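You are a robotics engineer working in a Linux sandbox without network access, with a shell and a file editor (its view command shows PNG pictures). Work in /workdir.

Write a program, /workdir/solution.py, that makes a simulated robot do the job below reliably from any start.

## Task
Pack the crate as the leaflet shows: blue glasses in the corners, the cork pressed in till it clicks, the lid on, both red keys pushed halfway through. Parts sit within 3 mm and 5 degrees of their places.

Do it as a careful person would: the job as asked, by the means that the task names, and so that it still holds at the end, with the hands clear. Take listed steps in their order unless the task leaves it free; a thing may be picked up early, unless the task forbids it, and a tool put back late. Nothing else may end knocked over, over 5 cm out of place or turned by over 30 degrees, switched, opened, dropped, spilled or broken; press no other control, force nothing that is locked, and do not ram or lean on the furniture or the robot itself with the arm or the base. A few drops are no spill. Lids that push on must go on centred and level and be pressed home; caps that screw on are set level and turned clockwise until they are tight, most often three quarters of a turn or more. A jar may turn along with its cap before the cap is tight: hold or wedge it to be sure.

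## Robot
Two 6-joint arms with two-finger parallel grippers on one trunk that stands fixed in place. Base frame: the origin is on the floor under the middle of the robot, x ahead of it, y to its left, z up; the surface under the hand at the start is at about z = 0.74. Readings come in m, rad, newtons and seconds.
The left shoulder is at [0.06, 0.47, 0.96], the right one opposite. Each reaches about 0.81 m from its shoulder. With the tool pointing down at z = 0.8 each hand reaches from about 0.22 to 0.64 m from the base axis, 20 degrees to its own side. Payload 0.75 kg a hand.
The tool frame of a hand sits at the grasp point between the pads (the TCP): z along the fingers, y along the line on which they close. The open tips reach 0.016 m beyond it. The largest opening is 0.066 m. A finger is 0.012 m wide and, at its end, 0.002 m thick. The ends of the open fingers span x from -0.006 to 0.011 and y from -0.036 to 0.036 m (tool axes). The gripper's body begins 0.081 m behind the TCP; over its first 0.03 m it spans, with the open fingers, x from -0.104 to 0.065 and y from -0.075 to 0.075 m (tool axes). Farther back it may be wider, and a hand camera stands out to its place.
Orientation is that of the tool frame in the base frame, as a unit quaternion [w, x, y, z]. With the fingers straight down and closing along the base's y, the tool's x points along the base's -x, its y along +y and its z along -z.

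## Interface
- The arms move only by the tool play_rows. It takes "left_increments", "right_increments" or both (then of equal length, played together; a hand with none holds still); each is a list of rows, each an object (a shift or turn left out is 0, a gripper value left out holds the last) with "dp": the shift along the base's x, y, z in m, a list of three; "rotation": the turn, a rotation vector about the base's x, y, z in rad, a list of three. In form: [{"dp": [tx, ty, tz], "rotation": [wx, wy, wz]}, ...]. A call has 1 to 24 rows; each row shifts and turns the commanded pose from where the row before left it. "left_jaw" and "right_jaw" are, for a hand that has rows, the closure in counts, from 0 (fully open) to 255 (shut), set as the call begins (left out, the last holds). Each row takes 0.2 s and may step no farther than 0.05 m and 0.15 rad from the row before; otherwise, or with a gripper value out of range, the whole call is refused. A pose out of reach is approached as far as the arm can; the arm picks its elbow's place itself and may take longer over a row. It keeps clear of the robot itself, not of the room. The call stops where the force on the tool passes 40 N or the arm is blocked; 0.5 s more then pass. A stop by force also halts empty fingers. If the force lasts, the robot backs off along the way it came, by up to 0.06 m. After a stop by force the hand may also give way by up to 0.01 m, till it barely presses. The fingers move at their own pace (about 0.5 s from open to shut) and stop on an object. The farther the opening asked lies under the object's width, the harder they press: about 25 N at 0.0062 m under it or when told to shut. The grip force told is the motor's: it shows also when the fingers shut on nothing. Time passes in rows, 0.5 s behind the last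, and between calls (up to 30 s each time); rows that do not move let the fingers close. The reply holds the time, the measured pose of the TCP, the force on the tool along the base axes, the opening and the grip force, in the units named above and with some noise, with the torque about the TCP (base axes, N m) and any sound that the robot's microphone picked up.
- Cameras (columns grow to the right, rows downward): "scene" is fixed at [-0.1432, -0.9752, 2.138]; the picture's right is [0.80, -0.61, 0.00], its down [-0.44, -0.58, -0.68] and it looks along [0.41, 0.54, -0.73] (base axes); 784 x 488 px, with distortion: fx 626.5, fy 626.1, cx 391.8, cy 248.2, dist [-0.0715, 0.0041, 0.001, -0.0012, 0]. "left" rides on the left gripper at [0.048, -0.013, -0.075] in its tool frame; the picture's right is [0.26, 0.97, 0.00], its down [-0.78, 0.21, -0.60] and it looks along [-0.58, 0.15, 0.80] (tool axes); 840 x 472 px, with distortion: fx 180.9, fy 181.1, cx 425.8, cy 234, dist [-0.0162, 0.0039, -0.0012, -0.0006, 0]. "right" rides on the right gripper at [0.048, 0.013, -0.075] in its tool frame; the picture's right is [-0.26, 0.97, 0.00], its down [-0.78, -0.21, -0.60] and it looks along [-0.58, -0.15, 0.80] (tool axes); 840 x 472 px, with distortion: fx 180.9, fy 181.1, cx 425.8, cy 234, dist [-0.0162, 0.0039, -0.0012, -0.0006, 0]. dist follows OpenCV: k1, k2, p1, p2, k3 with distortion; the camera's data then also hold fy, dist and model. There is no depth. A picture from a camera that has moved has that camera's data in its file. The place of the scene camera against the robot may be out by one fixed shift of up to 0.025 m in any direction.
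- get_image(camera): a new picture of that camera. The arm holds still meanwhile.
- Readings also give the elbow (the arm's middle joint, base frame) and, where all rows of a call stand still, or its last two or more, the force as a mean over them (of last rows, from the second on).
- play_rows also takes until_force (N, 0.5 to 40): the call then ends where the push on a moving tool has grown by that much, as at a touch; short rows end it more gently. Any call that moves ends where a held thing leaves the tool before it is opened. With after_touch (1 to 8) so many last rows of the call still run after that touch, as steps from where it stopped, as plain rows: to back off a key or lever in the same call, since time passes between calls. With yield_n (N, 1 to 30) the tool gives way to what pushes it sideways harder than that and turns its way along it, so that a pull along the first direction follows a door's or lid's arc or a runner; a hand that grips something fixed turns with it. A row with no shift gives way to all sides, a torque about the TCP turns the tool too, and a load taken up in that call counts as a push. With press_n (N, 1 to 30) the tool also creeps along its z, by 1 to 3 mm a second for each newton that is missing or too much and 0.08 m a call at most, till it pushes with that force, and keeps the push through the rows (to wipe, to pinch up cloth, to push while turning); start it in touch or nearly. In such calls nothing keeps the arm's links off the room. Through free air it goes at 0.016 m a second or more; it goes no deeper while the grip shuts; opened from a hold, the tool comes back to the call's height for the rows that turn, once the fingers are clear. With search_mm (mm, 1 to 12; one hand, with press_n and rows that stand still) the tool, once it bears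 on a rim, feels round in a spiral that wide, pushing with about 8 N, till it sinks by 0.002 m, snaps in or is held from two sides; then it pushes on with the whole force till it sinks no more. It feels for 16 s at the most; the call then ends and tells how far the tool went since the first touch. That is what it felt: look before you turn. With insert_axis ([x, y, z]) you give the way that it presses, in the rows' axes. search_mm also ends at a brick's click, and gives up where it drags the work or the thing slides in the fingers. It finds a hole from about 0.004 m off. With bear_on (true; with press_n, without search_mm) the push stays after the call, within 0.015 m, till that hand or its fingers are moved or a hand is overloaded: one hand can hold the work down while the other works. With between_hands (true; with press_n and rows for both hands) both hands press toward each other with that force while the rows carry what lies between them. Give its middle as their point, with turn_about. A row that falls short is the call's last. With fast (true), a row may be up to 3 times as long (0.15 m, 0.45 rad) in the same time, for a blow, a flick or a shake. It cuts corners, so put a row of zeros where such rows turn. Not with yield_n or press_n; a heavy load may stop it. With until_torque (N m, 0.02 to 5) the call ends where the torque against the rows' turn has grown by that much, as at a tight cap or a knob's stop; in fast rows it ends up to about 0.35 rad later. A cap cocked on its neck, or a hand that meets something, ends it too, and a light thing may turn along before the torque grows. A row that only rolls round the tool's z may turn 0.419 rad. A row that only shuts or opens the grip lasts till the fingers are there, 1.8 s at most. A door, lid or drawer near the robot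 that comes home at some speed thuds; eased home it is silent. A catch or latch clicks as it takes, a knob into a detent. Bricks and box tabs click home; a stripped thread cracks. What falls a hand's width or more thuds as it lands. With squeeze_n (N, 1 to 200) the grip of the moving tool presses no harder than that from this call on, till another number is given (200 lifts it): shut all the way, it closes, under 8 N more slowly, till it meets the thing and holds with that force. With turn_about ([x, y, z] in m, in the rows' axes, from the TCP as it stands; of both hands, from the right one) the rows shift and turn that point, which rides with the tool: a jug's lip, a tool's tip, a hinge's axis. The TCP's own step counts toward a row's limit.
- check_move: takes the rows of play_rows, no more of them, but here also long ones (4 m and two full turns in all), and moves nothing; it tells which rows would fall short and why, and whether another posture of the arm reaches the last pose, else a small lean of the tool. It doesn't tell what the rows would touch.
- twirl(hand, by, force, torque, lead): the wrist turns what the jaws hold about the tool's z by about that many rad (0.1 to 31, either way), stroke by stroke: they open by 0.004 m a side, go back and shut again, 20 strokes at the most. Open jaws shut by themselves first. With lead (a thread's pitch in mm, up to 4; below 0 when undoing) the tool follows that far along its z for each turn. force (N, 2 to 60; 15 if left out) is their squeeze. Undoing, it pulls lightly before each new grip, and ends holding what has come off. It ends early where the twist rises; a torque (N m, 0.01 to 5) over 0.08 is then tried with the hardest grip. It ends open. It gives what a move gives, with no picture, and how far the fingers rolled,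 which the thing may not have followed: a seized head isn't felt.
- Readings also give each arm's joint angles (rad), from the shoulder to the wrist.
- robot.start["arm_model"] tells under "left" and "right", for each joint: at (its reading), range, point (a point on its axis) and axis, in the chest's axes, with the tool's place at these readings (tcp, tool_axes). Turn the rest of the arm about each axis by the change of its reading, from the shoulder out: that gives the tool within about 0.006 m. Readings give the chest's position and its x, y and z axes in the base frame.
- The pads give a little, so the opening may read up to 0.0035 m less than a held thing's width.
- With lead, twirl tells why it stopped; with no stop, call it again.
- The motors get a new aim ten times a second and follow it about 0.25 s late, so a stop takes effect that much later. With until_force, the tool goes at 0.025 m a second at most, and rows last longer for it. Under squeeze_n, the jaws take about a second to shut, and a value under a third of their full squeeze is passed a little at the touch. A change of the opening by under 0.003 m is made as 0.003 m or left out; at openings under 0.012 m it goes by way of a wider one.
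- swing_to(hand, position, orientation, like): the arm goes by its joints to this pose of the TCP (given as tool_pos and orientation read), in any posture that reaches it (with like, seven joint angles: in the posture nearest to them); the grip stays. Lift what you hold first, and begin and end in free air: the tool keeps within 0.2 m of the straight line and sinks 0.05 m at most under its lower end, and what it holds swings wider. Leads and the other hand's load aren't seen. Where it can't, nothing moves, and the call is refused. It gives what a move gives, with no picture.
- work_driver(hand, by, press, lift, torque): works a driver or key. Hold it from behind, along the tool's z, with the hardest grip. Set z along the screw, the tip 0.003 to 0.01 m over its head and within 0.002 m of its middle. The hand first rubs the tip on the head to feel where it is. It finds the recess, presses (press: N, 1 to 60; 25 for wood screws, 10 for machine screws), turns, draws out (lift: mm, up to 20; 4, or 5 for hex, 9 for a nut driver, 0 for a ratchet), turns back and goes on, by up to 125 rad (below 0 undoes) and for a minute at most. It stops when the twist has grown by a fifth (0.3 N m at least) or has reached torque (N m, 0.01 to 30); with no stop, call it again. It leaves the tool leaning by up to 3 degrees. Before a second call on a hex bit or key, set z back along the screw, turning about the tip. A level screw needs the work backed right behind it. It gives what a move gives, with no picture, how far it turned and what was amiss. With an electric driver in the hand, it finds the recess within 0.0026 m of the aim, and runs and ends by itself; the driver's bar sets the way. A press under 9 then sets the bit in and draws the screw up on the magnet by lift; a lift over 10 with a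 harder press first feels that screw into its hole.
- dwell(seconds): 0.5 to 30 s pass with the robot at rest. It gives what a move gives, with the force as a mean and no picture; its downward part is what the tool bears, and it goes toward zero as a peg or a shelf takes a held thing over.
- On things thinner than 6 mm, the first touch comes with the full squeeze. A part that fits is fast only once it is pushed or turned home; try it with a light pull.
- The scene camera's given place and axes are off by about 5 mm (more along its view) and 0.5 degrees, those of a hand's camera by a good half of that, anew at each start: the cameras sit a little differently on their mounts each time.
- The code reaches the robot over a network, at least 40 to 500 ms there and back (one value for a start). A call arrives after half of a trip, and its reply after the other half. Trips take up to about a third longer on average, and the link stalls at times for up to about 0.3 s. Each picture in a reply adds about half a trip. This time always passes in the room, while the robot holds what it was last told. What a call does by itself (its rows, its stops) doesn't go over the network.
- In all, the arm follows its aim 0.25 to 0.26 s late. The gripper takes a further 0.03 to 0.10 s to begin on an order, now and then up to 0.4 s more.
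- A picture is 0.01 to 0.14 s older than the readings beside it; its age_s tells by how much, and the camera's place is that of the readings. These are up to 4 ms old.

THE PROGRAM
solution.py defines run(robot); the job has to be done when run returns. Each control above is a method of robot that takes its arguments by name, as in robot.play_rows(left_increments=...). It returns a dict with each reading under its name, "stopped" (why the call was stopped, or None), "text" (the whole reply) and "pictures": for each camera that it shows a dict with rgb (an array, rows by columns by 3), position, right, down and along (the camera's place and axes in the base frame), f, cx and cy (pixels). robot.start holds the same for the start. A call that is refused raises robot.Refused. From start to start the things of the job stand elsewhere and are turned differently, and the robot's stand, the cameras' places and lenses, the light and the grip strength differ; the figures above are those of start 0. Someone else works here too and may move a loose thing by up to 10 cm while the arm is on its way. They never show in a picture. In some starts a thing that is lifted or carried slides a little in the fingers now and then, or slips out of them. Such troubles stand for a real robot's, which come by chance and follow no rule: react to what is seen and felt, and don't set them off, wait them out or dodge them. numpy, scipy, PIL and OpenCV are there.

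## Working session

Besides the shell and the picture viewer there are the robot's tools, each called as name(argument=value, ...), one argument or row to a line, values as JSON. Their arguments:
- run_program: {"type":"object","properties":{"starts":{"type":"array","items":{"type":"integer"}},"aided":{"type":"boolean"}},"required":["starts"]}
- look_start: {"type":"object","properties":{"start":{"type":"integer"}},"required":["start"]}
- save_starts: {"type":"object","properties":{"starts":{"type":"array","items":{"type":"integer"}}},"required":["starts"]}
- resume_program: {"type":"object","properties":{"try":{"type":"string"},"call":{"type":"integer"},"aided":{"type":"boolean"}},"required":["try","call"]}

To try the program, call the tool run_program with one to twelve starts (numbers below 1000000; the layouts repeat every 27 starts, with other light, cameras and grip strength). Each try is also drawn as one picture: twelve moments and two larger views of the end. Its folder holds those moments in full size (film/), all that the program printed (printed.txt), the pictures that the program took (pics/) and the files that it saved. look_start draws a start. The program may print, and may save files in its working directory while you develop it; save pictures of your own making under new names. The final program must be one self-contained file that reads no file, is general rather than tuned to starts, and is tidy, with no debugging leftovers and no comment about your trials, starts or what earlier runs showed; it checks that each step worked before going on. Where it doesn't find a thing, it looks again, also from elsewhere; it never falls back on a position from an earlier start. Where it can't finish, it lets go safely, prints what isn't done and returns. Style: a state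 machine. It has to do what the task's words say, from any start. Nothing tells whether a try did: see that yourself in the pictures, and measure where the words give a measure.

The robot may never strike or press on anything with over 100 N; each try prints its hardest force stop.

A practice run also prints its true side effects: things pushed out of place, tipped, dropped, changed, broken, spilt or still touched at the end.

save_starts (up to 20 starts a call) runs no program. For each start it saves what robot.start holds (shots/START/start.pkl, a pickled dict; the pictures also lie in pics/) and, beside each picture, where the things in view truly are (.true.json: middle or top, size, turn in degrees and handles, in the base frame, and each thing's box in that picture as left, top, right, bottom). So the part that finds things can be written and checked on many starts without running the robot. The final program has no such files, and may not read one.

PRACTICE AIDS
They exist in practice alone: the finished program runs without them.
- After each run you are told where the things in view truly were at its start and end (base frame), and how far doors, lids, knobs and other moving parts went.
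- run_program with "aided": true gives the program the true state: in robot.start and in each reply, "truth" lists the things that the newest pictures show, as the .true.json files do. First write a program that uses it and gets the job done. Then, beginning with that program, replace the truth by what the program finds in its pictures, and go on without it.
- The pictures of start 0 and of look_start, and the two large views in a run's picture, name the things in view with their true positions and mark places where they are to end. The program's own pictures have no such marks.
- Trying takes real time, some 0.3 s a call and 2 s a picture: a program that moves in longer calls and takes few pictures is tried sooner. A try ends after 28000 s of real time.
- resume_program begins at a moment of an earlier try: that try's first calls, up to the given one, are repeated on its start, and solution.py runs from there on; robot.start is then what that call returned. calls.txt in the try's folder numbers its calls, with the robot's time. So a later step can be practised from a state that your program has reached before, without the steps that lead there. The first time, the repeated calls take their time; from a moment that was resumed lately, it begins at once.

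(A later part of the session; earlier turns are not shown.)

```bash
cd /workdir; cat src/j_job.py
```

```text
# ---------------------------------------------------------------- the job

WORK_SPOT = flat(0.31, 0.0)  # both hands reach all of the crate here
PATIENCE = 6  # troubles in a row before giving up
U = np.repeat([MM, DEG], 3)


class Job:
    """The state machine. Each state is a method that returns the next one."""

    def __init__(self, robot):
        self.robot, self.arms = robot, [Arm(robot, hand) for hand in HANDS]
        self.world = World()
        self.pilot, self.planner = Pilot(self.arms, self.world), Planner(self.arms, self.world)
        self.scout = Scout(self.pilot)
        self.todo, self.undone, self.way = places_in_crate(), [], []
        self.plan = self.crate = self.tool = self.retreat = None
        self.troubles = self.redone = self.moves = 0  # since a place was last filled
        self.watched, self.inspections = False, 3
        self.settling = {arm: np.zeros(3) for arm in self.arms}  # how far, in the tool's axes, a glass ends from where it is aimed

    def run(self, state=None):
        state = state or self.wake
        for _ in range(800):
            try:
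                state = state()
            except (Trouble, self.robot.Refused) as trouble:
                note("trouble:", trouble)
                self.troubles += 1
                state = self.recover if self.crate else self.survey
                if self.troubles >= PATIENCE:
                    state = self.give_up if self.troubles < PATIENCE + 3 else None
            if state is None:
                break
        for place in self.undone + self.todo:
            note(f"not done: the {place.kind.name} is not in its place")

    # -- states: finding things

    def wake(self):
        for arm in self.arms:
            arm.swing(arm.solve(self.pilot.home(arm)))
        return self.survey

    def survey(self):
        views = self.scout.survey(self.troubles * (-1) ** self.troubles * 12 * DEG)
        self.scout.find_missing(self.todo, views)
        self.scout.find_tray()
        self.crate, self.troubles = self.world.one(Kinds.crate), 0
        return self.choose

    def recover(self):
        """Frees the hands of what is not safely held, and lifts them."""
        for arm in self.arms:
            load, working = self.world.load(arm), self.plan and arm is self.plan.arm
            if load and load.kind in (Kinds.crate, Kinds.rack):
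                load.put(levelled(load.pose))
            elif load and not arm.grips(load.grasp.width):
                self.world.things.remove(load)
            if working and not self.world.load(arm):
                arm.jaws(max(arm.opening, release_opening(self.plan.grasp)))
            elif working and self.retreat is not None:
                arm.line(self.retreat, 0.006, free=False)
            self.pilot.rise(arm)
        self.retreat = None
        return self.search

    def search(self):
        """Looks again with the free hands: first where the trouble was, then over the whole table."""
        views = []
        for arm in self.arms:
            if not self.world.load(arm):
                arm.jaws(FULL_OPENING)
                if self.plan and self.troubles % 3 == 1:
                    views += self.scout.look_round(arm, self.plan.thing.middle)
                else:
                    views += self.scout.look_over(arm, (self.troubles - 2) * (-1) ** self.troubles * 12 * DEG)
        if views:
            self.scout.take_stock(views)
            self.scout.find_missing(self.todo, views)
        return self.choose

    # -- states: deciding

    def choose(self):
        if not self.todo:
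            return self.finish
        if self.todo[0].kind is Kinds.lid and self.inspections:
            return self.inspect
        if self.moves > 2 * PATIENCE:
            return self.give_up
        self.plan, self.moves = None, self.moves + 1
        self.plan = self.plan_room() or self.plan_packing()
        if self.plan.thing.parent in self.arms:
            return self.carry if self.plan.place else self.put_down
        return self.approach

    def in_the_way(self, way, pose, shape):
        """Whether a thing at a pose would meet the crate on its way over some stops, or lie too near it at the last."""
        stops = [self.crate.pose, *way]
        poses = [stepped(a, difference(b, a) * share) for a, b in zip(stops, way) for share in (0.2, 0.4, 0.6, 0.8, 1)]
        near = [gap(CRATE, crate, shape, pose, 0.03) for crate in stops[:1] + poses]
        return near[-1] < 0.025 or min(near) < min(0.012, near[0] - 3 * MM)

    def plan_room(self):
        """The next step in bringing the crate to the work spot, if it is not there and can be drawn there."""
        self.way, here = [], self.crate.pose
        plan = size(difference(WORK_SPOT, here)[:2]) > 0.025 and self.planner.plan(self.crate, [(WORK_SPOT, 0)])
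        if not plan:
            return None
        others = [thing for thing in self.world.apart_from(self.crate) if thing.parent not in (self.crate, *self.arms)]
        ways = [[WORK_SPOT]] + [[flat(x, here[1, 3] * share), WORK_SPOT] for x, share in ((0.37, 1), (0.32, 1), (0.32, 0.5), (here[0, 3], 0))]
        blocked = [([thing for thing in others if self.in_the_way(way, thing.pose, thing.shape)], way) for way in ways]
        things, self.way = min(blocked, key=lambda entry: sum(thing.shape.radius for thing in entry[0]))
        shifts = (self.plan_shift(thing) for thing in things if thing.shape.radius < 0.05)
        return next(filter(None, shifts), plan)

    def plan_place(self, thing, place):
        return self.planner.plan(thing, [(pose, 0) for pose in alike(place.kind, self.crate.pose @ place.pose)], place)

    def cost_from(self, thing, pose, planning):
        """The cost of a plan if a thing lay at a pose."""
        local, parent = thing.local, thing.parent
        thing.put(pose)
        plan = planning()
        thing.local, thing.parent = local, parent
        return plan.cost if plan else 20

    def free_spots(self, thing):
        """Poses at the best few spots that are free for a thing, each with a cost."""
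        spots = []
        for x, y in product((0.27, 0.33, 0.39), (0.2, 0.26, 0.32, 0.38, -0.2, -0.26, -0.32)):
            room = min(other.shape.distance(apply(inverse(other.pose), [(x, y, TABLE + 3 * MM)]))[0] for other in self.world.apart_from(thing))
            if room > thing.shape.radius + 0.02 and not self.in_the_way(self.way, flat(x, y) @ thing.kind.rests[0], thing.shape):
                spots.append((0.1 / room + 4 * size(thing.middle[:2] - (x, y)) + 10 * abs(abs(y) - 0.23), x, y))
        yaws = np.arange(0, thing.kind.period + 1e-6 * (not thing.kind.period), 30 * DEG)
        return [(flat(x, y, yaw=yaw), cost) for cost, x, y in sorted(spots)[:4] for yaw in yaws]

    def plan_shift(self, thing, place=None):
        """A plan to put a thing at a free spot: upright and handy for a place if that can be done, else handy for that."""
        def goals(rests, planning):
            costs = [(spot, cost + (self.cost_from(thing, spot @ rests[0], planning) if place else 0)) for spot, cost in spots]
            return [(pose @ rest, cost) for spot, cost in costs for pose in alike(thing.kind, spot) for rest in rests]

        def set_upright():
            return self.planner.plan(thing, standing, rough=True)

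        spots, (upright, *lying) = self.free_spots(thing), thing.kind.rests
        on_side = bool(abs(thing.pose[2, 2]) < 0.7)
        standing = goals([upright] + [upright @ frame(rotation=about_y(np.pi))] * on_side, lambda: self.plan_place(thing, place))
        return set_upright() or on_side and self.planner.plan(thing, goals(lying, set_upright), rough=True)

    def plan_draw(self, rack):
        """A plan to draw the rack a little nearer, the way that leaves it most room."""
        arm = min(self.arms, key=lambda arm: size(rack.middle - arm.shoulder))
        others = [other for other in self.world.apart_from(rack) if other.parent is not rack]
        goals = []
        for aside in np.arange(-40, 41, 20) * DEG:
            goal = shifted(rack.pose, -0.022 / np.cos(aside) * about_z(arm.heading(rack.middle) + aside)[:, 0])
            room = min(gap(RACK, goal, other.shape, other.pose, 0.01) for other in others)
            goals.append((goal, aside**2 + 100 * (0.01 - room)))
        return self.planner.plan(rack, goals)

    def plan_packing(self):
        """A plan that fills the next place, or brings a thing for it within reach."""
        place = self.todo[0]
        seat = self.crate.pose @ place.pose
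        things = [thing for thing in self.world.all(place.kind) if not thing.place]
        things.sort(key=lambda thing: size(thing.middle - seat[:3, 3]) * (thing.parent not in self.arms))
        loads = [thing for thing in self.world.things if thing.parent in self.arms]
        if not things:
            raise Trouble(f"no {place.kind.name} is in sight")
        for thing in [load for load in loads if load in things] if loads else things:
            plan = self.plan_place(thing, place)
            if plan:
                return plan
        thing = (loads or things)[0]
        racked = thing.kind.tight and thing.parent in self.world.all(Kinds.rack)
        plan = self.plan_draw(thing.parent) if racked else self.plan_shift(thing, place if thing in things else None)
        if not plan:
            raise Trouble(f"the {thing.kind.name} is out of reach")
        return plan

    # -- states: taking and moving

    def approach(self):
        """Comes down over the thing, and looks at it twice on the way."""
        arm, thing, grasp = self.plan.arm, self.plan.thing, self.plan.grasp
        tool, views = thing.pose @ grasp.pose, []
        note("take", thing.kind.name, arm.hand, round(self.plan.cost, 1), thing.middle / MM, "lean", round(np.arccos(-tool[2, 2]) / DEG), "stretch", round(arm.stretch(tool), 3), "to", self.plan.goal[:3, 3] / MM)
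        self.pilot.park(self.pilot.other(arm))
        self.pilot.travel(arm, tool)
        arm.jaws(grasp.opening)
        for doubt in (1.0, 0.6):
            if views:
                arm.line(shifted(tool, 0.03 * upward(tool)))
            views.append(self.pilot.look(arm))
            if not self.scout.track(thing, views, doubt):
                raise Trouble(f"the {thing.kind.name} is not where it was")
            tool = thing.pose @ grasp.pose
            if np.isinf(self.planner.pick(arm, thing, grasp)):
                return self.choose
        return self.grip

    def grip(self):
        arm, thing, grasp = self.plan.arm, self.plan.thing, self.plan.grasp
        tool, packed = thing.pose @ grasp.pose, thing.parent is self.crate
        arm.line(shifted(tool, 6 * MM * upward(tool)), 0.008)
        arm.creep(tool, PAD, 1.5 * MM)
        miss = difference(inverse(arm.pose) @ tool @ frame(PAD), frame(PAD))
        arm.jaws(0)
        note("  shut", miss / U, "opening", round(arm.opening / MM, 1))
        if not arm.grips(grasp.width):
            self.planner.shunned.append((arm, tool))
            arm.jaws(grasp.opening)
            raise Trouble(f"the fingers missed the {thing.kind.name}")
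        thing.local = frame(PAD) @ nudge(miss * (1, 0, 1, 0, 1, 0)) @ frame(-PAD) @ grasp.held
        thing.parent, thing.grasp, arm.heard = arm, grasp, ""
        if thing.kind in (Kinds.crate, Kinds.rack):
            return self.drag
        if packed and self.plan.place:
            arm.line(shifted(arm.pose, self.entry), 0.006, free=False)
        arm.line(shifted(arm.pose, 0.025 * EZ), 0.008)
        return self.carry if self.plan.place else self.put_down

    def let_go(self):
        arm = self.plan.arm
        arm.jaws(release_opening(self.plan.grasp))
        self.retreat = None
        arm.line(shifted(arm.pose, 0.03 * upward(arm.pose)), 0.008)

    def drag(self):
        """Slides the crate or the rack over the table."""
        arm, thing = self.plan.arm, self.plan.thing
        for stop in self.way if thing is self.crate else [self.plan.goal]:
            arm.line(shifted(stop @ inverse(thing.local), 1 * MM * EZ), 0.008, free=False)
        thing.put(levelled(thing.pose))
        self.let_go()
        if not self.scout.track(thing, self.pilot.look_at(arm, thing.middle, 0.24), 4):
            raise Trouble(f"the {thing.kind.name} is not where it was put")
        thing.put(levelled(thing.pose))
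        if thing is self.crate and len(self.scout.calibration.landmarks) < 2:
            self.scout.recalibrate(thing)
        return self.choose

    def put_down(self):
        arm, thing, goal = self.plan.arm, self.plan.thing, self.plan.goal
        tool = goal @ inverse(thing.local)
        self.pilot.park(self.pilot.other(arm))
        self.pilot.travel(arm, tool)
        arm.line(shifted(tool, 0.01 * EZ))
        arm.creep(tool, thing.local[:3, 3], 4 * MM)
        note("  down", difference(goal, thing.pose) / U, arm.opening / MM, arm.force)
        thing.put(goal)
        self.let_go()
        if not self.scout.track(thing, [self.pilot.look(arm)], 1.5):
            raise Trouble(f"the {thing.kind.name} is not where it was put")
        return self.choose

    # -- states: packing

    @property
    def entry(self):
        return self.crate.pose[:3, :3] @ self.plan.place.entry

    def seat(self, crate):
        """Where the part in hand is to end, with the crate at a pose."""
        pose, kind = self.plan.place.pose, self.plan.place.kind
        if kind is Kinds.cork:
            pose = flat(*self.world.one(Kinds.flask).local[:2, 3], pose[2, 3])
        return nearest_alike(kind, crate @ pose, self.plan.goal)

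    def both_views(self):
        return [self.pilot.look(arm) for arm in [self.plan.arm] + [self.pilot.other(self.plan.arm)] * self.watched]

    def measure_hold(self, doubt):
        """Looks how the part sits in the fingers, and works out the tool's pose at which it will be seated."""
        arm, thing = self.plan.arm, self.plan.thing
        if not arm.grips(thing.grasp.width):
            raise Trouble(f"the {thing.kind.name} has slipped from the fingers")
        spread, views = np.array([2.5 * MM, 0.5 * MM, 2.5 * MM, 1 * DEG, 3 * DEG, 1 * DEG]), self.both_views()
        for factor in (doubt, 2.5):
            crate = self.scout.compare(thing, views, arm.pose @ frame(PAD), factor * spread)
            if crate is not None:
                self.tool = self.seat(crate) @ inverse(thing.local)
                return
        raise Trouble(f"the {thing.kind.name} does not show in the fingers")

    def to_go(self):
        """How far the part in hand still is from its seat, along its way in."""
        return difference(self.plan.thing.pose, self.tool @ self.plan.thing.local)[:3] @ unit(self.entry)

    def carry(self):
        """Brings the part over its place, and the other hand's camera to where it can watch."""
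        arm, thing, watcher = self.plan.arm, self.plan.thing, self.pilot.other(self.plan.arm)
        tool = self.seat(self.crate.pose) @ inverse(thing.local)
        hover = shifted(tool, self.entry + 9 * MM * EZ)
        self.pilot.park(watcher)
        self.pilot.travel(arm, shifted(hover, 0.012 * EZ))
        self.watched = thing.shape is not GLASS and self.pilot.post(watcher, thing, [hover, tool, arm.pose])
        note("  watcher", self.watched, watcher.pose[:3, 3] / MM, watcher.pose[:3, 2])
        self.measure_hold(1.0)
        return self.lower if thing.shape is GLASS else self.enter

    def enter(self):
        """Lines the part up at the brink of its place and starts it in; tries anew if it catches."""
        arm, thing, entry = self.plan.arm, self.plan.thing, self.entry
        upright, depth = entry[2] > size(entry) / 2, min(9 * MM, 0.7 * size(entry)) + 4 * MM * (thing.kind is Kinds.key)
        for _ in range(4):
            arm.line(shifted(self.tool, entry + 9 * MM * EZ), 0.012)
            self.measure_hold(0.5)
            brink = shifted(self.tool, entry + 2.5 * MM * EZ * upright)
            arm.creep(brink, thing.local[:3, 3], lever=0.01 + thing.shape.radius * bool(thing.kind.period))
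            note("  brink", difference(thing.pose, brink @ thing.local) / U, arm.force)
            self.retreat, before = shifted(arm.pose, 4 * MM * unit(entry)), thing.local
            if upright:
                arm.creep(shifted(self.tool, entry - depth * EZ), thing.local[:3, 3], 3 * MM, 0)
            else:
                arm.line(shifted(arm.pose, (size(entry) - depth - self.to_go()) * unit(entry)), 0.003, free=False)
            if thing.kind.period:
                self.measure_hold(0.7)
            note("  probe", difference(thing.pose, shifted(self.tool, entry - depth * unit(entry)) @ thing.local) / U, arm.force)
            if self.to_go() < size(entry) - depth + 4 * MM and size(difference(thing.local, before)[3:]) < (1.5 if upright else 6) * DEG:
                return self.press if thing.kind is Kinds.cork else self.push if thing.kind.period else self.lower
            arm.line(self.retreat, 0.006, free=False)
            arm.line(shifted(self.tool, entry + 0.03 * EZ))
        raise Trouble(f"the {thing.kind.name} does not go in")

    def push(self):
        """Slides a guided part home."""
        arm, thing = self.plan.arm, self.plan.thing
        arm.line(shifted(self.tool, -1 * MM * EZ), 0.005, free=False)
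        for _ in range(4 * (thing.kind is Kinds.key)):
            self.measure_hold(0.7)
            note("  pushed", difference(thing.pose, self.tool @ thing.local) / U, arm.force)
            if abs(self.to_go()) < 1.3 * MM:
                break
            arm.line(shifted(arm.pose, -self.to_go() * unit(self.entry)), 0.003, free=False)
        return self.release

    def lower(self):
        """Stands a loose part in the middle of its cell."""
        arm, thing = self.plan.arm, self.plan.thing
        if thing.shape is GLASS:
            arm.line(shifted(self.tool, self.entry + 0.035 * EZ))
        arm.line(shifted(self.tool, 9 * MM * EZ), 0.008)
        self.measure_hold(0.6)
        allowance = self.tool[:3, :3] @ self.settling[arm] * (1, 1, 0) * (thing.shape is GLASS)
        arm.creep(shifted(self.tool, -0.3 * MM * EZ - allowance), thing.local[:3, 3], 0.7 * MM, 0)
        return self.release

    def press(self):
        """Presses the cork, harder each time, till it is heard to snap in; it is then one with the flask."""
        arm, cork, flask = self.plan.arm, self.plan.thing, self.world.one(Kinds.flask)
        for force in (9, 14, 20, 27, 0):
            if any(sound in arm.heard for sound in ("snap", "click")):
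                break
            if not force:
                raise Trouble("the cork does not click")
            arm.press(force, cork.local[:3, 3])
            note("  pressed", force, difference(cork.pose, self.tool @ cork.local) / U, arm.force, arm.heard)
        self.world.things = self.world.apart_from(cork, flask)
        self.todo[0] = flask.place._replace(kind=Kinds.corked)
        corked = self.world.add(Kinds.corked, cork.local @ frame((0, 0, -CORK_SEAT * MM)), arm)
        self.plan = self.plan._replace(thing=corked, place=self.todo[0])
        return self.release

    def release(self):
        thing, seat = self.plan.thing, self.seat(self.crate.pose)
        note("  seated", difference(thing.pose, self.tool @ thing.local) / U, self.plan.arm.force, round(self.plan.arm.opening / MM, 1))
        thing.put(seat if thing.kind.tight else frame((*thing.pose[:2, 3], seat[2, 3]), seat[:3, :3]), self.crate)
        thing.place = self.todo.pop(0)
        self.let_go()
        return self.check

    def verify(self, thing, views, tolerance):
        """Measures a packed thing; its place is opened again if it is not there, or not true enough."""
        place, tight = thing.place, thing.kind.tight
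        spread = np.array([0.6 * MM] * 2 + [1.2 * MM] + [0.3 * DEG] * 3 if tight else [1.5 * MM] * 2 + [0.8 * MM] + [1 * DEG] * 3)
        shows = any(self.scout.compare(thing, views, frame(thing.middle), factor * spread) is not None for factor in (1, 3))
        seat = nearest_alike(thing.kind, place.pose, thing.local)
        miss = difference(thing.local @ frame(thing.shape.middle), seat @ frame(thing.shape.middle))
        note("  check", thing.kind.name, shows, miss / U)
        if shows and size(miss[:2]) < (3 * MM if tight else tolerance) and abs(miss[2]) < 3 * MM and size(miss[3:]) < 4 * DEG:
            thing.local = seat if tight else thing.local
            return True
        thing.place = None
        self.todo.insert(0, place)
        if not shows:
            raise Trouble(f"the {thing.kind.name} does not show in its place")
        return False

    def check(self):
        arm, thing, place = self.plan.arm, self.plan.thing, self.plan.place
        good = self.verify(thing, self.both_views(), min(2.1 + 0.3 * self.redone, 2.9) * MM)
        if thing.shape is GLASS:
            miss = thing.middle - apply(self.crate.pose @ place.pose, GLASS.middle)
            self.settling[arm] += 0.4 * self.tool[:3, :3].T @ (miss * (1, 1, 0)).clip(-2.5 * MM, 2.5 * MM)
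        if good:
            self.troubles = self.redone = self.moves = 0
            self.planner.shunned = []
        else:
            self.redone += 1
        return self.choose

    def inspect(self):
        """Looks over the flask and the glasses once more before the lid hides them."""
        views = [view for arm in self.arms[::-1] for view in self.pilot.look_at(arm, self.crate.middle, 0.2)]
        results = [self.verify(thing, views, 3 * MM) for thing in self.world.all(Kinds.corked, Kinds.blue, Kinds.orange) if thing.place]
        self.inspections = 0 if all(results) else self.inspections - 1
        return self.choose

    # -- states: ending

    def give_up(self):
        """Puts down what is in the hands."""
        self.undone, self.todo = self.undone + self.todo, []
        self.recover()
        for load in filter(None, map(self.world.load, self.arms)):
            self.plan = self.plan_shift(load)
            if self.plan:
                return self.put_down
        return self.finish

    def finish(self):
        for arm in self.arms:
            self.pilot.park(arm)
        return None


def run(robot):
    Job(robot).run()
```

```bash
cd /workdir; cat src/a_head.py src/b_shape.py src/d_models.py
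```

```text
"""Packs the crate of the cordial set as its leaflet shows."""
from collections import namedtuple
from copy import copy
from functools import cached_property, lru_cache
from itertools import product

import cv2
import numpy as np
from scipy.optimize import least_squares
from scipy.spatial import ConvexHull, cKDTree
from scipy.spatial.transform import Rotation

MM = 1e-3
DEG = np.pi / 180
TABLE = 0.74
HANDS = ("left", "right")
EX, EY, EZ = np.eye(3)


class Trouble(Exception):
    """A step did not work; the state machine decides what follows."""


# ---------------------------------------------------------------- geometry


def turn(vector):
    """Rotation matrix of a rotation vector."""
    return cv2.Rodrigues(np.asarray(vector, float))[0]


def turn_of(matrix):
    """Rotation vector of a rotation matrix."""
    return Rotation.from_matrix(matrix[:3, :3]).as_rotvec()


def frame(position=(0, 0, 0), rotation=None):
    pose = np.eye(4)
    pose[:3, 3] = position
    if rotation is not None:
        pose[:3, :3] = rotation
    return pose


def flat(x, y, z=TABLE, yaw=0.0):
    """Pose of an upright thing."""
    return frame((x, y, z), turn(yaw * EZ))


def inverse(pose):
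    back = pose[:3, :3].T
    return frame(-back @ pose[:3, 3], back)


def apply(pose, points):
    return np.asarray(points) @ pose[:3, :3].T + pose[:3, 3]


def nudge(step):
    """Pose of six numbers: a shift and a rotation vector."""
    return frame(step[:3], turn(step[3:6]))


def shifted(pose, shift):
    return frame(pose[:3, 3] + shift, pose[:3, :3])


def difference(pose, other):
    """Shift and turn, in the outer axes, that lead from `other` to `pose`."""
    return np.r_[pose[:3, 3] - other[:3, 3], turn_of(pose[:3, :3] @ other[:3, :3].T)]


def stepped(pose, step):
    """The pose after a shift and a turn about its own origin, in the outer axes."""
    return frame(pose[:3, 3] + step[:3], turn(step[3:6]) @ pose[:3, :3])


def yaw_of(pose):
    return np.arctan2(pose[1, 0], pose[0, 0])


def tilt_of(pose):
    return np.arccos(np.clip(pose[2, 2], -1, 1))


def wrap(angle, period=2 * np.pi):
    return (angle + period / 2) % period - period / 2


def unit(vector):
    return vector / np.maximum(np.linalg.norm(vector, axis=-1, keepdims=True), 1e-12)


def size(vector):
    return float(np.linalg.norm(vector))
# ---------------------------------------------------------------- shapes


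def box(xs, ys, zs):
    return np.array(list(product(xs, ys, zs)), float)


def loop(points):
    return [(a, b) for a, b in zip(points, [*points[1:], points[0]])]


def rectangle(x, y, z, centre=(0, 0)):
    return [(centre[0] + a * x, centre[1] + b * y, z) for a, b in ((1, 1), (-1, 1), (-1, -1), (1, -1))]


def circle(radius, z, count=24):
    angles = np.arange(count) * 2 * np.pi / count
    return np.c_[radius * np.cos(angles), radius * np.sin(angles), np.full(count, z)]


def stack(*loops):
    """The edges of a solid through loops with equally many corners."""
    return [edge for points in loops for edge in loop(points)] + [pair for a, b in zip(loops, loops[1:]) for pair in zip(a, b)]


class Shape:
    """A rigid thing, given in millimetres: convex solids, and the edges that show in a picture."""

    def __init__(self, solids, edges=(), opaque=True):
        self.corners = [np.array(solid, float) * MM for solid in solids]
        self.hulls = [ConvexHull(corners) for corners in self.corners]
        faces = [np.unique(hull.equations.round(7), axis=0) for hull in self.hulls]
        most = max(len(f) for f in faces)
        self.faces = np.array([f[np.arange(most) % len(f)] for f in faces])
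        self.edges = np.array(edges, float).reshape(-1, 2, 3) * MM
        self.opaque = opaque
        self.vertices = np.concatenate(self.corners)
        self.low, self.high = self.vertices.min(0), self.vertices.max(0)
        self.middle = (self.low + self.high) / 2
        self.radius = np.linalg.norm(self.vertices - self.middle, axis=1).max()

    def outline(self, eye):
        """The edges to look for from a point of view."""
        return self.edges

    def hides(self, eye, points, margin):
        """Which of the points are out of sight behind the solids, grown by the margin."""
        rays, middle = points - eye, self.middle - eye
        nearest = (rays @ middle / (rays * rays).sum(1)).clip(0, 1)
        close = np.linalg.norm(nearest[:, None] * rays - middle, axis=1) < self.radius + abs(margin)
        if close.any():
            normals, offsets = self.faces[..., :3], self.faces[..., 3]
            start = normals @ eye + offsets - margin
            slope = (rays[close] @ normals.reshape(-1, 3).T).reshape(-1, *start.shape)
            crossing = -start / np.where(np.abs(slope) < 1e-12, 1e-12, slope)
            entry = np.where(slope < 0, crossing, 0).max(2).clip(0)
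            leave = np.where(slope >= 0, crossing, 1).min(2).clip(max=1)
            close[close] = (entry < leave).any(1)
        return close

    def distance(self, points):
        """A lower bound of each point's distance from the solids; negative inside."""
        heights = (points @ self.faces[..., :3].reshape(-1, 3).T).reshape(len(points), *self.faces.shape[:2])
        return (heights + self.faces[..., 3]).max(2).min(1)

    @cached_property
    def wire(self):
        """Points every few millimetres along the creases of the solids."""
        points = [self.vertices]
        for hull in self.hulls:
            for face, (corners, beside) in enumerate(zip(hull.simplices, hull.neighbors)):
                for k, other in enumerate(beside):
                    if other > face and hull.equations[face, :3] @ hull.equations[other, :3] < 0.99:
                        a, b = hull.points[np.delete(corners, k)]
                        points.append(np.linspace(a, b, int(size(b - a) / (5 * MM)) + 2)[1:-1])
        points = np.concatenate(points)
        return points[np.unique((points / (2 * MM)).round(), axis=0, return_index=True)[1]]

    @cached_property
    def cloud(self):
        """Points spread through the solids, and points spread round them."""
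        random = np.random.default_rng(0)
        inner = random.uniform(self.low, self.high, (3000, 3))
        rim = 4 * MM + 0.15 * self.radius
        outer = random.uniform(self.low - rim, self.high + rim, (600, 3))
        return inner[self.distance(inner) < -0.5 * MM][:70], outer[self.distance(outer) > 0]


class Round(Shape):
    """A thing turned on a lathe: runs of (radius, height) that each make a convex solid, and rings."""

    def __init__(self, runs, rings, opaque=True):
        solids = [np.concatenate([circle(*point, 12) for point in run]) for run in runs]
        super().__init__(solids, [edge for ring in rings for edge in loop(circle(*ring))], opaque)
        self.flanks = np.array([pair for run in runs for pair in zip(run, run[1:])], float) * MM

    def outline(self, eye):
        radii, heights = self.flanks[..., 0], self.flanks[..., 1]
        taper = (radii[:, 1] - radii[:, 0]) / (heights[:, 1] - heights[:, 0])
        cosine = (radii[:, 0] + taper * (eye[2] - heights[:, 0])) / max(size(eye[:2]), 1e-6)
        radii = radii * (abs(cosine) < 1)[:, None]
        sides = []
        for sign in (-1, 1):
            angle = (np.arctan2(eye[1], eye[0]) + sign * np.arccos(cosine.clip(-1, 1)))[:, None]
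            sides.append(np.dstack([radii * np.cos(angle), radii * np.sin(angle), np.where(radii > 0, heights, self.middle[2])]))
        return np.concatenate([self.edges, *sides])
# ---------------------------------------------------------------- the things, in millimetres

FLOOR, WALL_TOP, POST_SHOULDER, LID_TOP, POST_TOP = 7.5, 51.0, 81.0, 89.0, 115.7
PITCH, TENON, CORK_SEAT = 55.0, 94.5, 49.2
BOARD, RAIL_TOP, RACK_SLOTS, TRAY_FLOOR = 8.0, 22.7, -11.6 + 34 * np.arange(4), 4.0


def crate_shape():
    """Origin under its middle; the posts stand on its y axis."""
    wall, chamfer, hole = WALL_TOP, POST_TOP - 4.2, 106.3
    solids = [box((-90, 90), (-90, 90), (0, FLOOR))]
    edges = stack(rectangle(90, 90, 0), rectangle(90, 90, wall)) + stack(rectangle(81, 81, FLOOR), rectangle(81, 81, wall))
    for a, b in product((-1, 1), repeat=2):
        for at in (b * PITCH / 2 - 1.9, b * PITCH / 2 + 1.9):
            edges += [((81 * a, at, 10), (81 * a, at, 46)), ((at, 81 * a, 10), (at, 81 * a, 46))]
        near, far = (30 * a, 90 * b), (30 * a, 99 * b)
        edges += loop([(*far, 0), (*far, POST_SHOULDER), (*near, POST_SHOULDER), (*near, wall)])[:3]
        for y in (90 * b, 99 * b):
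            edges += [((15 * a, y, POST_SHOULDER), (30 * a, y, POST_SHOULDER)), ((15 * a, y, POST_SHOULDER), (15 * a, y, chamfer))]
    for b in (-1, 1):
        post, top = (90 * b, 99 * b), rectangle(13, 2.5, POST_TOP, (0, TENON * b))
        solids += [box((-90, 90), (81 * b, 90 * b), (0, wall)), box((81 * b, 90 * b), (-90, 90), (0, wall)),
                   box((-30, 30), post, (0, POST_SHOULDER)), box((-15, 15), post, (0, LID_TOP)),
                   box((-15, -6.4), post, (0, chamfer)), box((6.4, 15), post, (0, chamfer)),
                   [*box((-15, 15), post, (hole, chamfer)), *top]]
        edges += loop(top) + [((-30, 99 * b, 0), (30, 99 * b, 0))]
        for y in post:
            edges += loop([(-6.4, y, LID_TOP), (6.4, y, LID_TOP), (6.4, y, hole), (-6.4, y, hole)]) + [((-15, y, chamfer), (15, y, chamfer))]
    return Shape(solids, edges)


def divider_shape(slots_up):
    """Origin under its middle; it runs along its y axis."""
    half = [(23.8, 42), (25.7, 35), (25.7, 20.5), (29.3, 20.5), (29.3, 35), (31.2, 42), (81.5, 42), (84, 35), (84, 7), (81.5, 0)]
    profile = [(y, z if slots_up else 42 - z) for y, z in half + [(-y, z) for y, z in half[::-1]]]
    faces = [[(x, y, z) for y, z in profile] for x in (-1.5, 1.5)]
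    return Shape([faces[0] + faces[1]], loop(faces[0]) + loop(faces[1]))


def rack_shape():
    """Origin under the middle of its board; the rails run along its y axis."""
    solids, edges = [box((-103.5, 103.5), (-109, 109), (0, BOARD))], stack(rectangle(103.5, 109, 0), rectangle(103.5, 109, BOARD))
    for x, b in product(RACK_SLOTS, (-1, 1)):
        solids.append(box((x + 2.4 * b, x + 8 * b), (-70, 70), (BOARD, RAIL_TOP)))
        edges += loop(rectangle(2.8, 70, RAIL_TOP, (x + 5.2 * b, 0))) + [((x + 8 * b, -70, BOARD), (x + 8 * b, 70, BOARD))]
    return Shape(solids, edges)


def lid_shape():
    """Origin under its middle; the slots lie on its y axis."""
    edges = stack(rectangle(90.2, 112.2, 0), rectangle(90.2, 112.2, 7.8)) + stack(rectangle(49.8, 8.8, 8), rectangle(49.6, 8.6, 33.6))
    for b in (-1, 1):
        edges += loop(rectangle(15.8, 5.2, 7.8, (0, TENON * b)))
    return Shape([box((-90, 90), (-112, 112), (0, 7.8)), box((-49.6, 49.6), (-8.6, 8.6), (0, 33.6))], edges)


def key_shape():
    """Origin at its middle; it runs along its y axis."""
    loops = [[(a * x, y, b * z) for a, b in ((1, 1), (-1, 1), (-1, -1), (1, -1))]
             for x, y, z in ((4, -27, 6), (6, -20, 8), (6, 20, 8), (4, 27, 6))]
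    return Shape([np.concatenate(loops)], stack(*loops))


def leaflet_shape():
    """Origin at the middle of its foot; it leans back along its x axis."""
    sheet = [(height * np.sin(0.5), y, 1 + height * np.cos(0.5)) for y, height in ((-210, 0), (210, 0), (210, 297), (-210, 297))]
    return Shape([sheet + [(145, y, z) for y in (-210, 210) for z in (0, 260)]], loop(sheet))


def joined(parts):
    """One shape of several, each with a pose."""
    return Shape([apply(pose, corners) / MM for shape, pose in parts for corners in shape.corners],
                 np.concatenate([apply(pose, shape.edges) / MM for shape, pose in parts]))


CRATE, RACK, LID, KEY, LEAFLET = crate_shape(), rack_shape(), lid_shape(), key_shape(), leaflet_shape()
TRAY = Shape([box((70 * a, 73 * a), (-140, 140), (0, 12)) for a in (-1, 1)] + [box((-73, 73), (137 * a, 140 * a), (0, 12)) for a in (-1, 1)]
             + [box((-73, 73), (-140, 140), (0, TRAY_FLOOR))])
SLOTS_UP, SLOTS_DOWN = divider_shape(True), divider_shape(False)
FLASK = Round([[(23.3, 0), (23.3, 34.5), (12.4, 46)], [(12.4, 46), (12.4, 57.2)]], [(23.3, 0), (23.3, 34.5), (12.4, 57.2), (9.4, 57.2)])
CORKED = Round([[(23.3, 0), (23.3, 34.5), (12.4, 46)], [(12.4, 46), (12.4, 69.2)]], [(23.3, 0), (23.3, 34.5), (12.4, 57.2), (12.4, 69.2)])
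CORK = Round([[(8, 0), (8.8, 8)], [(12.4, 8), (12.4, 20)]], [(8, 0), (12.4, 8), (12.4, 20)])
GLASS = Round([[(18, 0), (21.2, 70)]], [(21.2, 70), (18.9, 70), (15, 7.8), (18, 0)], opaque=False)

FINGER_POINTS = np.array([
    (10.8, -0.3, 14.8), (-1.1, -0.4, 15.1), (-23.7, 5.7, -48.4), (8.5, 1.8, 14.7), (19.3, 24.2, -38.4), (2.3, 1.5, -2.5),
    (-16.6, 6.6, -56.0), (10.4, 5.6, -43.8), (15.0, 7.1, -56.0), (18.8, 7.8, -59.0), (18.8, 7.8, -70.4), (19.2, 25.9, -59.1),
    (19.0, 26.1, -70.4), (-18.1, 7.1, -60.0), (-18.1, 7.0, -70.5), (12.0, 7.6, -62.3), (0.2, 7.4, -62.3), (-11.4, 7.2, -62.3)])
KNUCKLE = np.array([(24 + 6.5 * np.cos(a), y, -52.5 + 7 * np.sin(a)) for a in np.arange(10) * np.pi / 5 for y in (7, 26.5)])
BLADE = np.array([*box((-1.5, 11), (0, 2), (15.5,)), (21.5, 5, -38), (21.5, 25, -38), (-26, 6, -50), *box((-32,), (9, 26), (-52,)),
                  *box((-22, 21), (8, 26), (-72,))])
PAD = np.array([5, 0, 12]) * MM
HAND_BODY = Shape([box((-24, 18), (-76, 76), (-98, -70)), box((-42, 31), (-25, 25), (-145, -90)), box((18, 66), (-24, 24), (-94, -71)),
                   [*box((-112, -42), (-23, 23), (-140,)), (-112, 23, -100), (-112, -23, -100), *box((-100, -58), (-23, 23), (-94,))],
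                   box((-36, 36), (-36, 36), (-225, -145))])


def both_fingers(points, opening):
    """The points of the finger on the +y side, and their mirror image, at an opening in metres."""
    points = np.asarray(points, float) + (0, opening / MM / 2, 0)
    return [points, points * (1, -1, 1)]


def finger_marks(points=FINGER_POINTS):
    """The fingers' edges and screw holes that their own camera sees."""
    edges = [points[[a, b]] for a, b in ((0, 1), (1, 2), (3, 4), (5, 6), (5, 7), (6, 8), (9, 10), (11, 12), (13, 14))]
    return edges + [edge for centre in points[15:] for edge in loop(centre + circle(1.15, 0, 6)[:, [0, 2, 1]])]


@lru_cache(maxsize=None)
def fingers(millimetres):
    """Both fingers at an opening, as solids."""
    return Shape(both_fingers(BLADE, millimetres * MM) + both_fingers(KNUCKLE, millimetres * MM))


def marked_fingers(opening, points=FINGER_POINTS):
    """Both fingers at an opening, with the marks by which the camera's mounting is measured."""
    solids = both_fingers(KNUCKLE * (0.95, 1, 1), opening) + both_fingers(box((-17, 19), (8.6, 25), (-70, -60)), opening)
    return Shape(solids, np.concatenate(both_fingers(finger_marks(points), opening)))
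```

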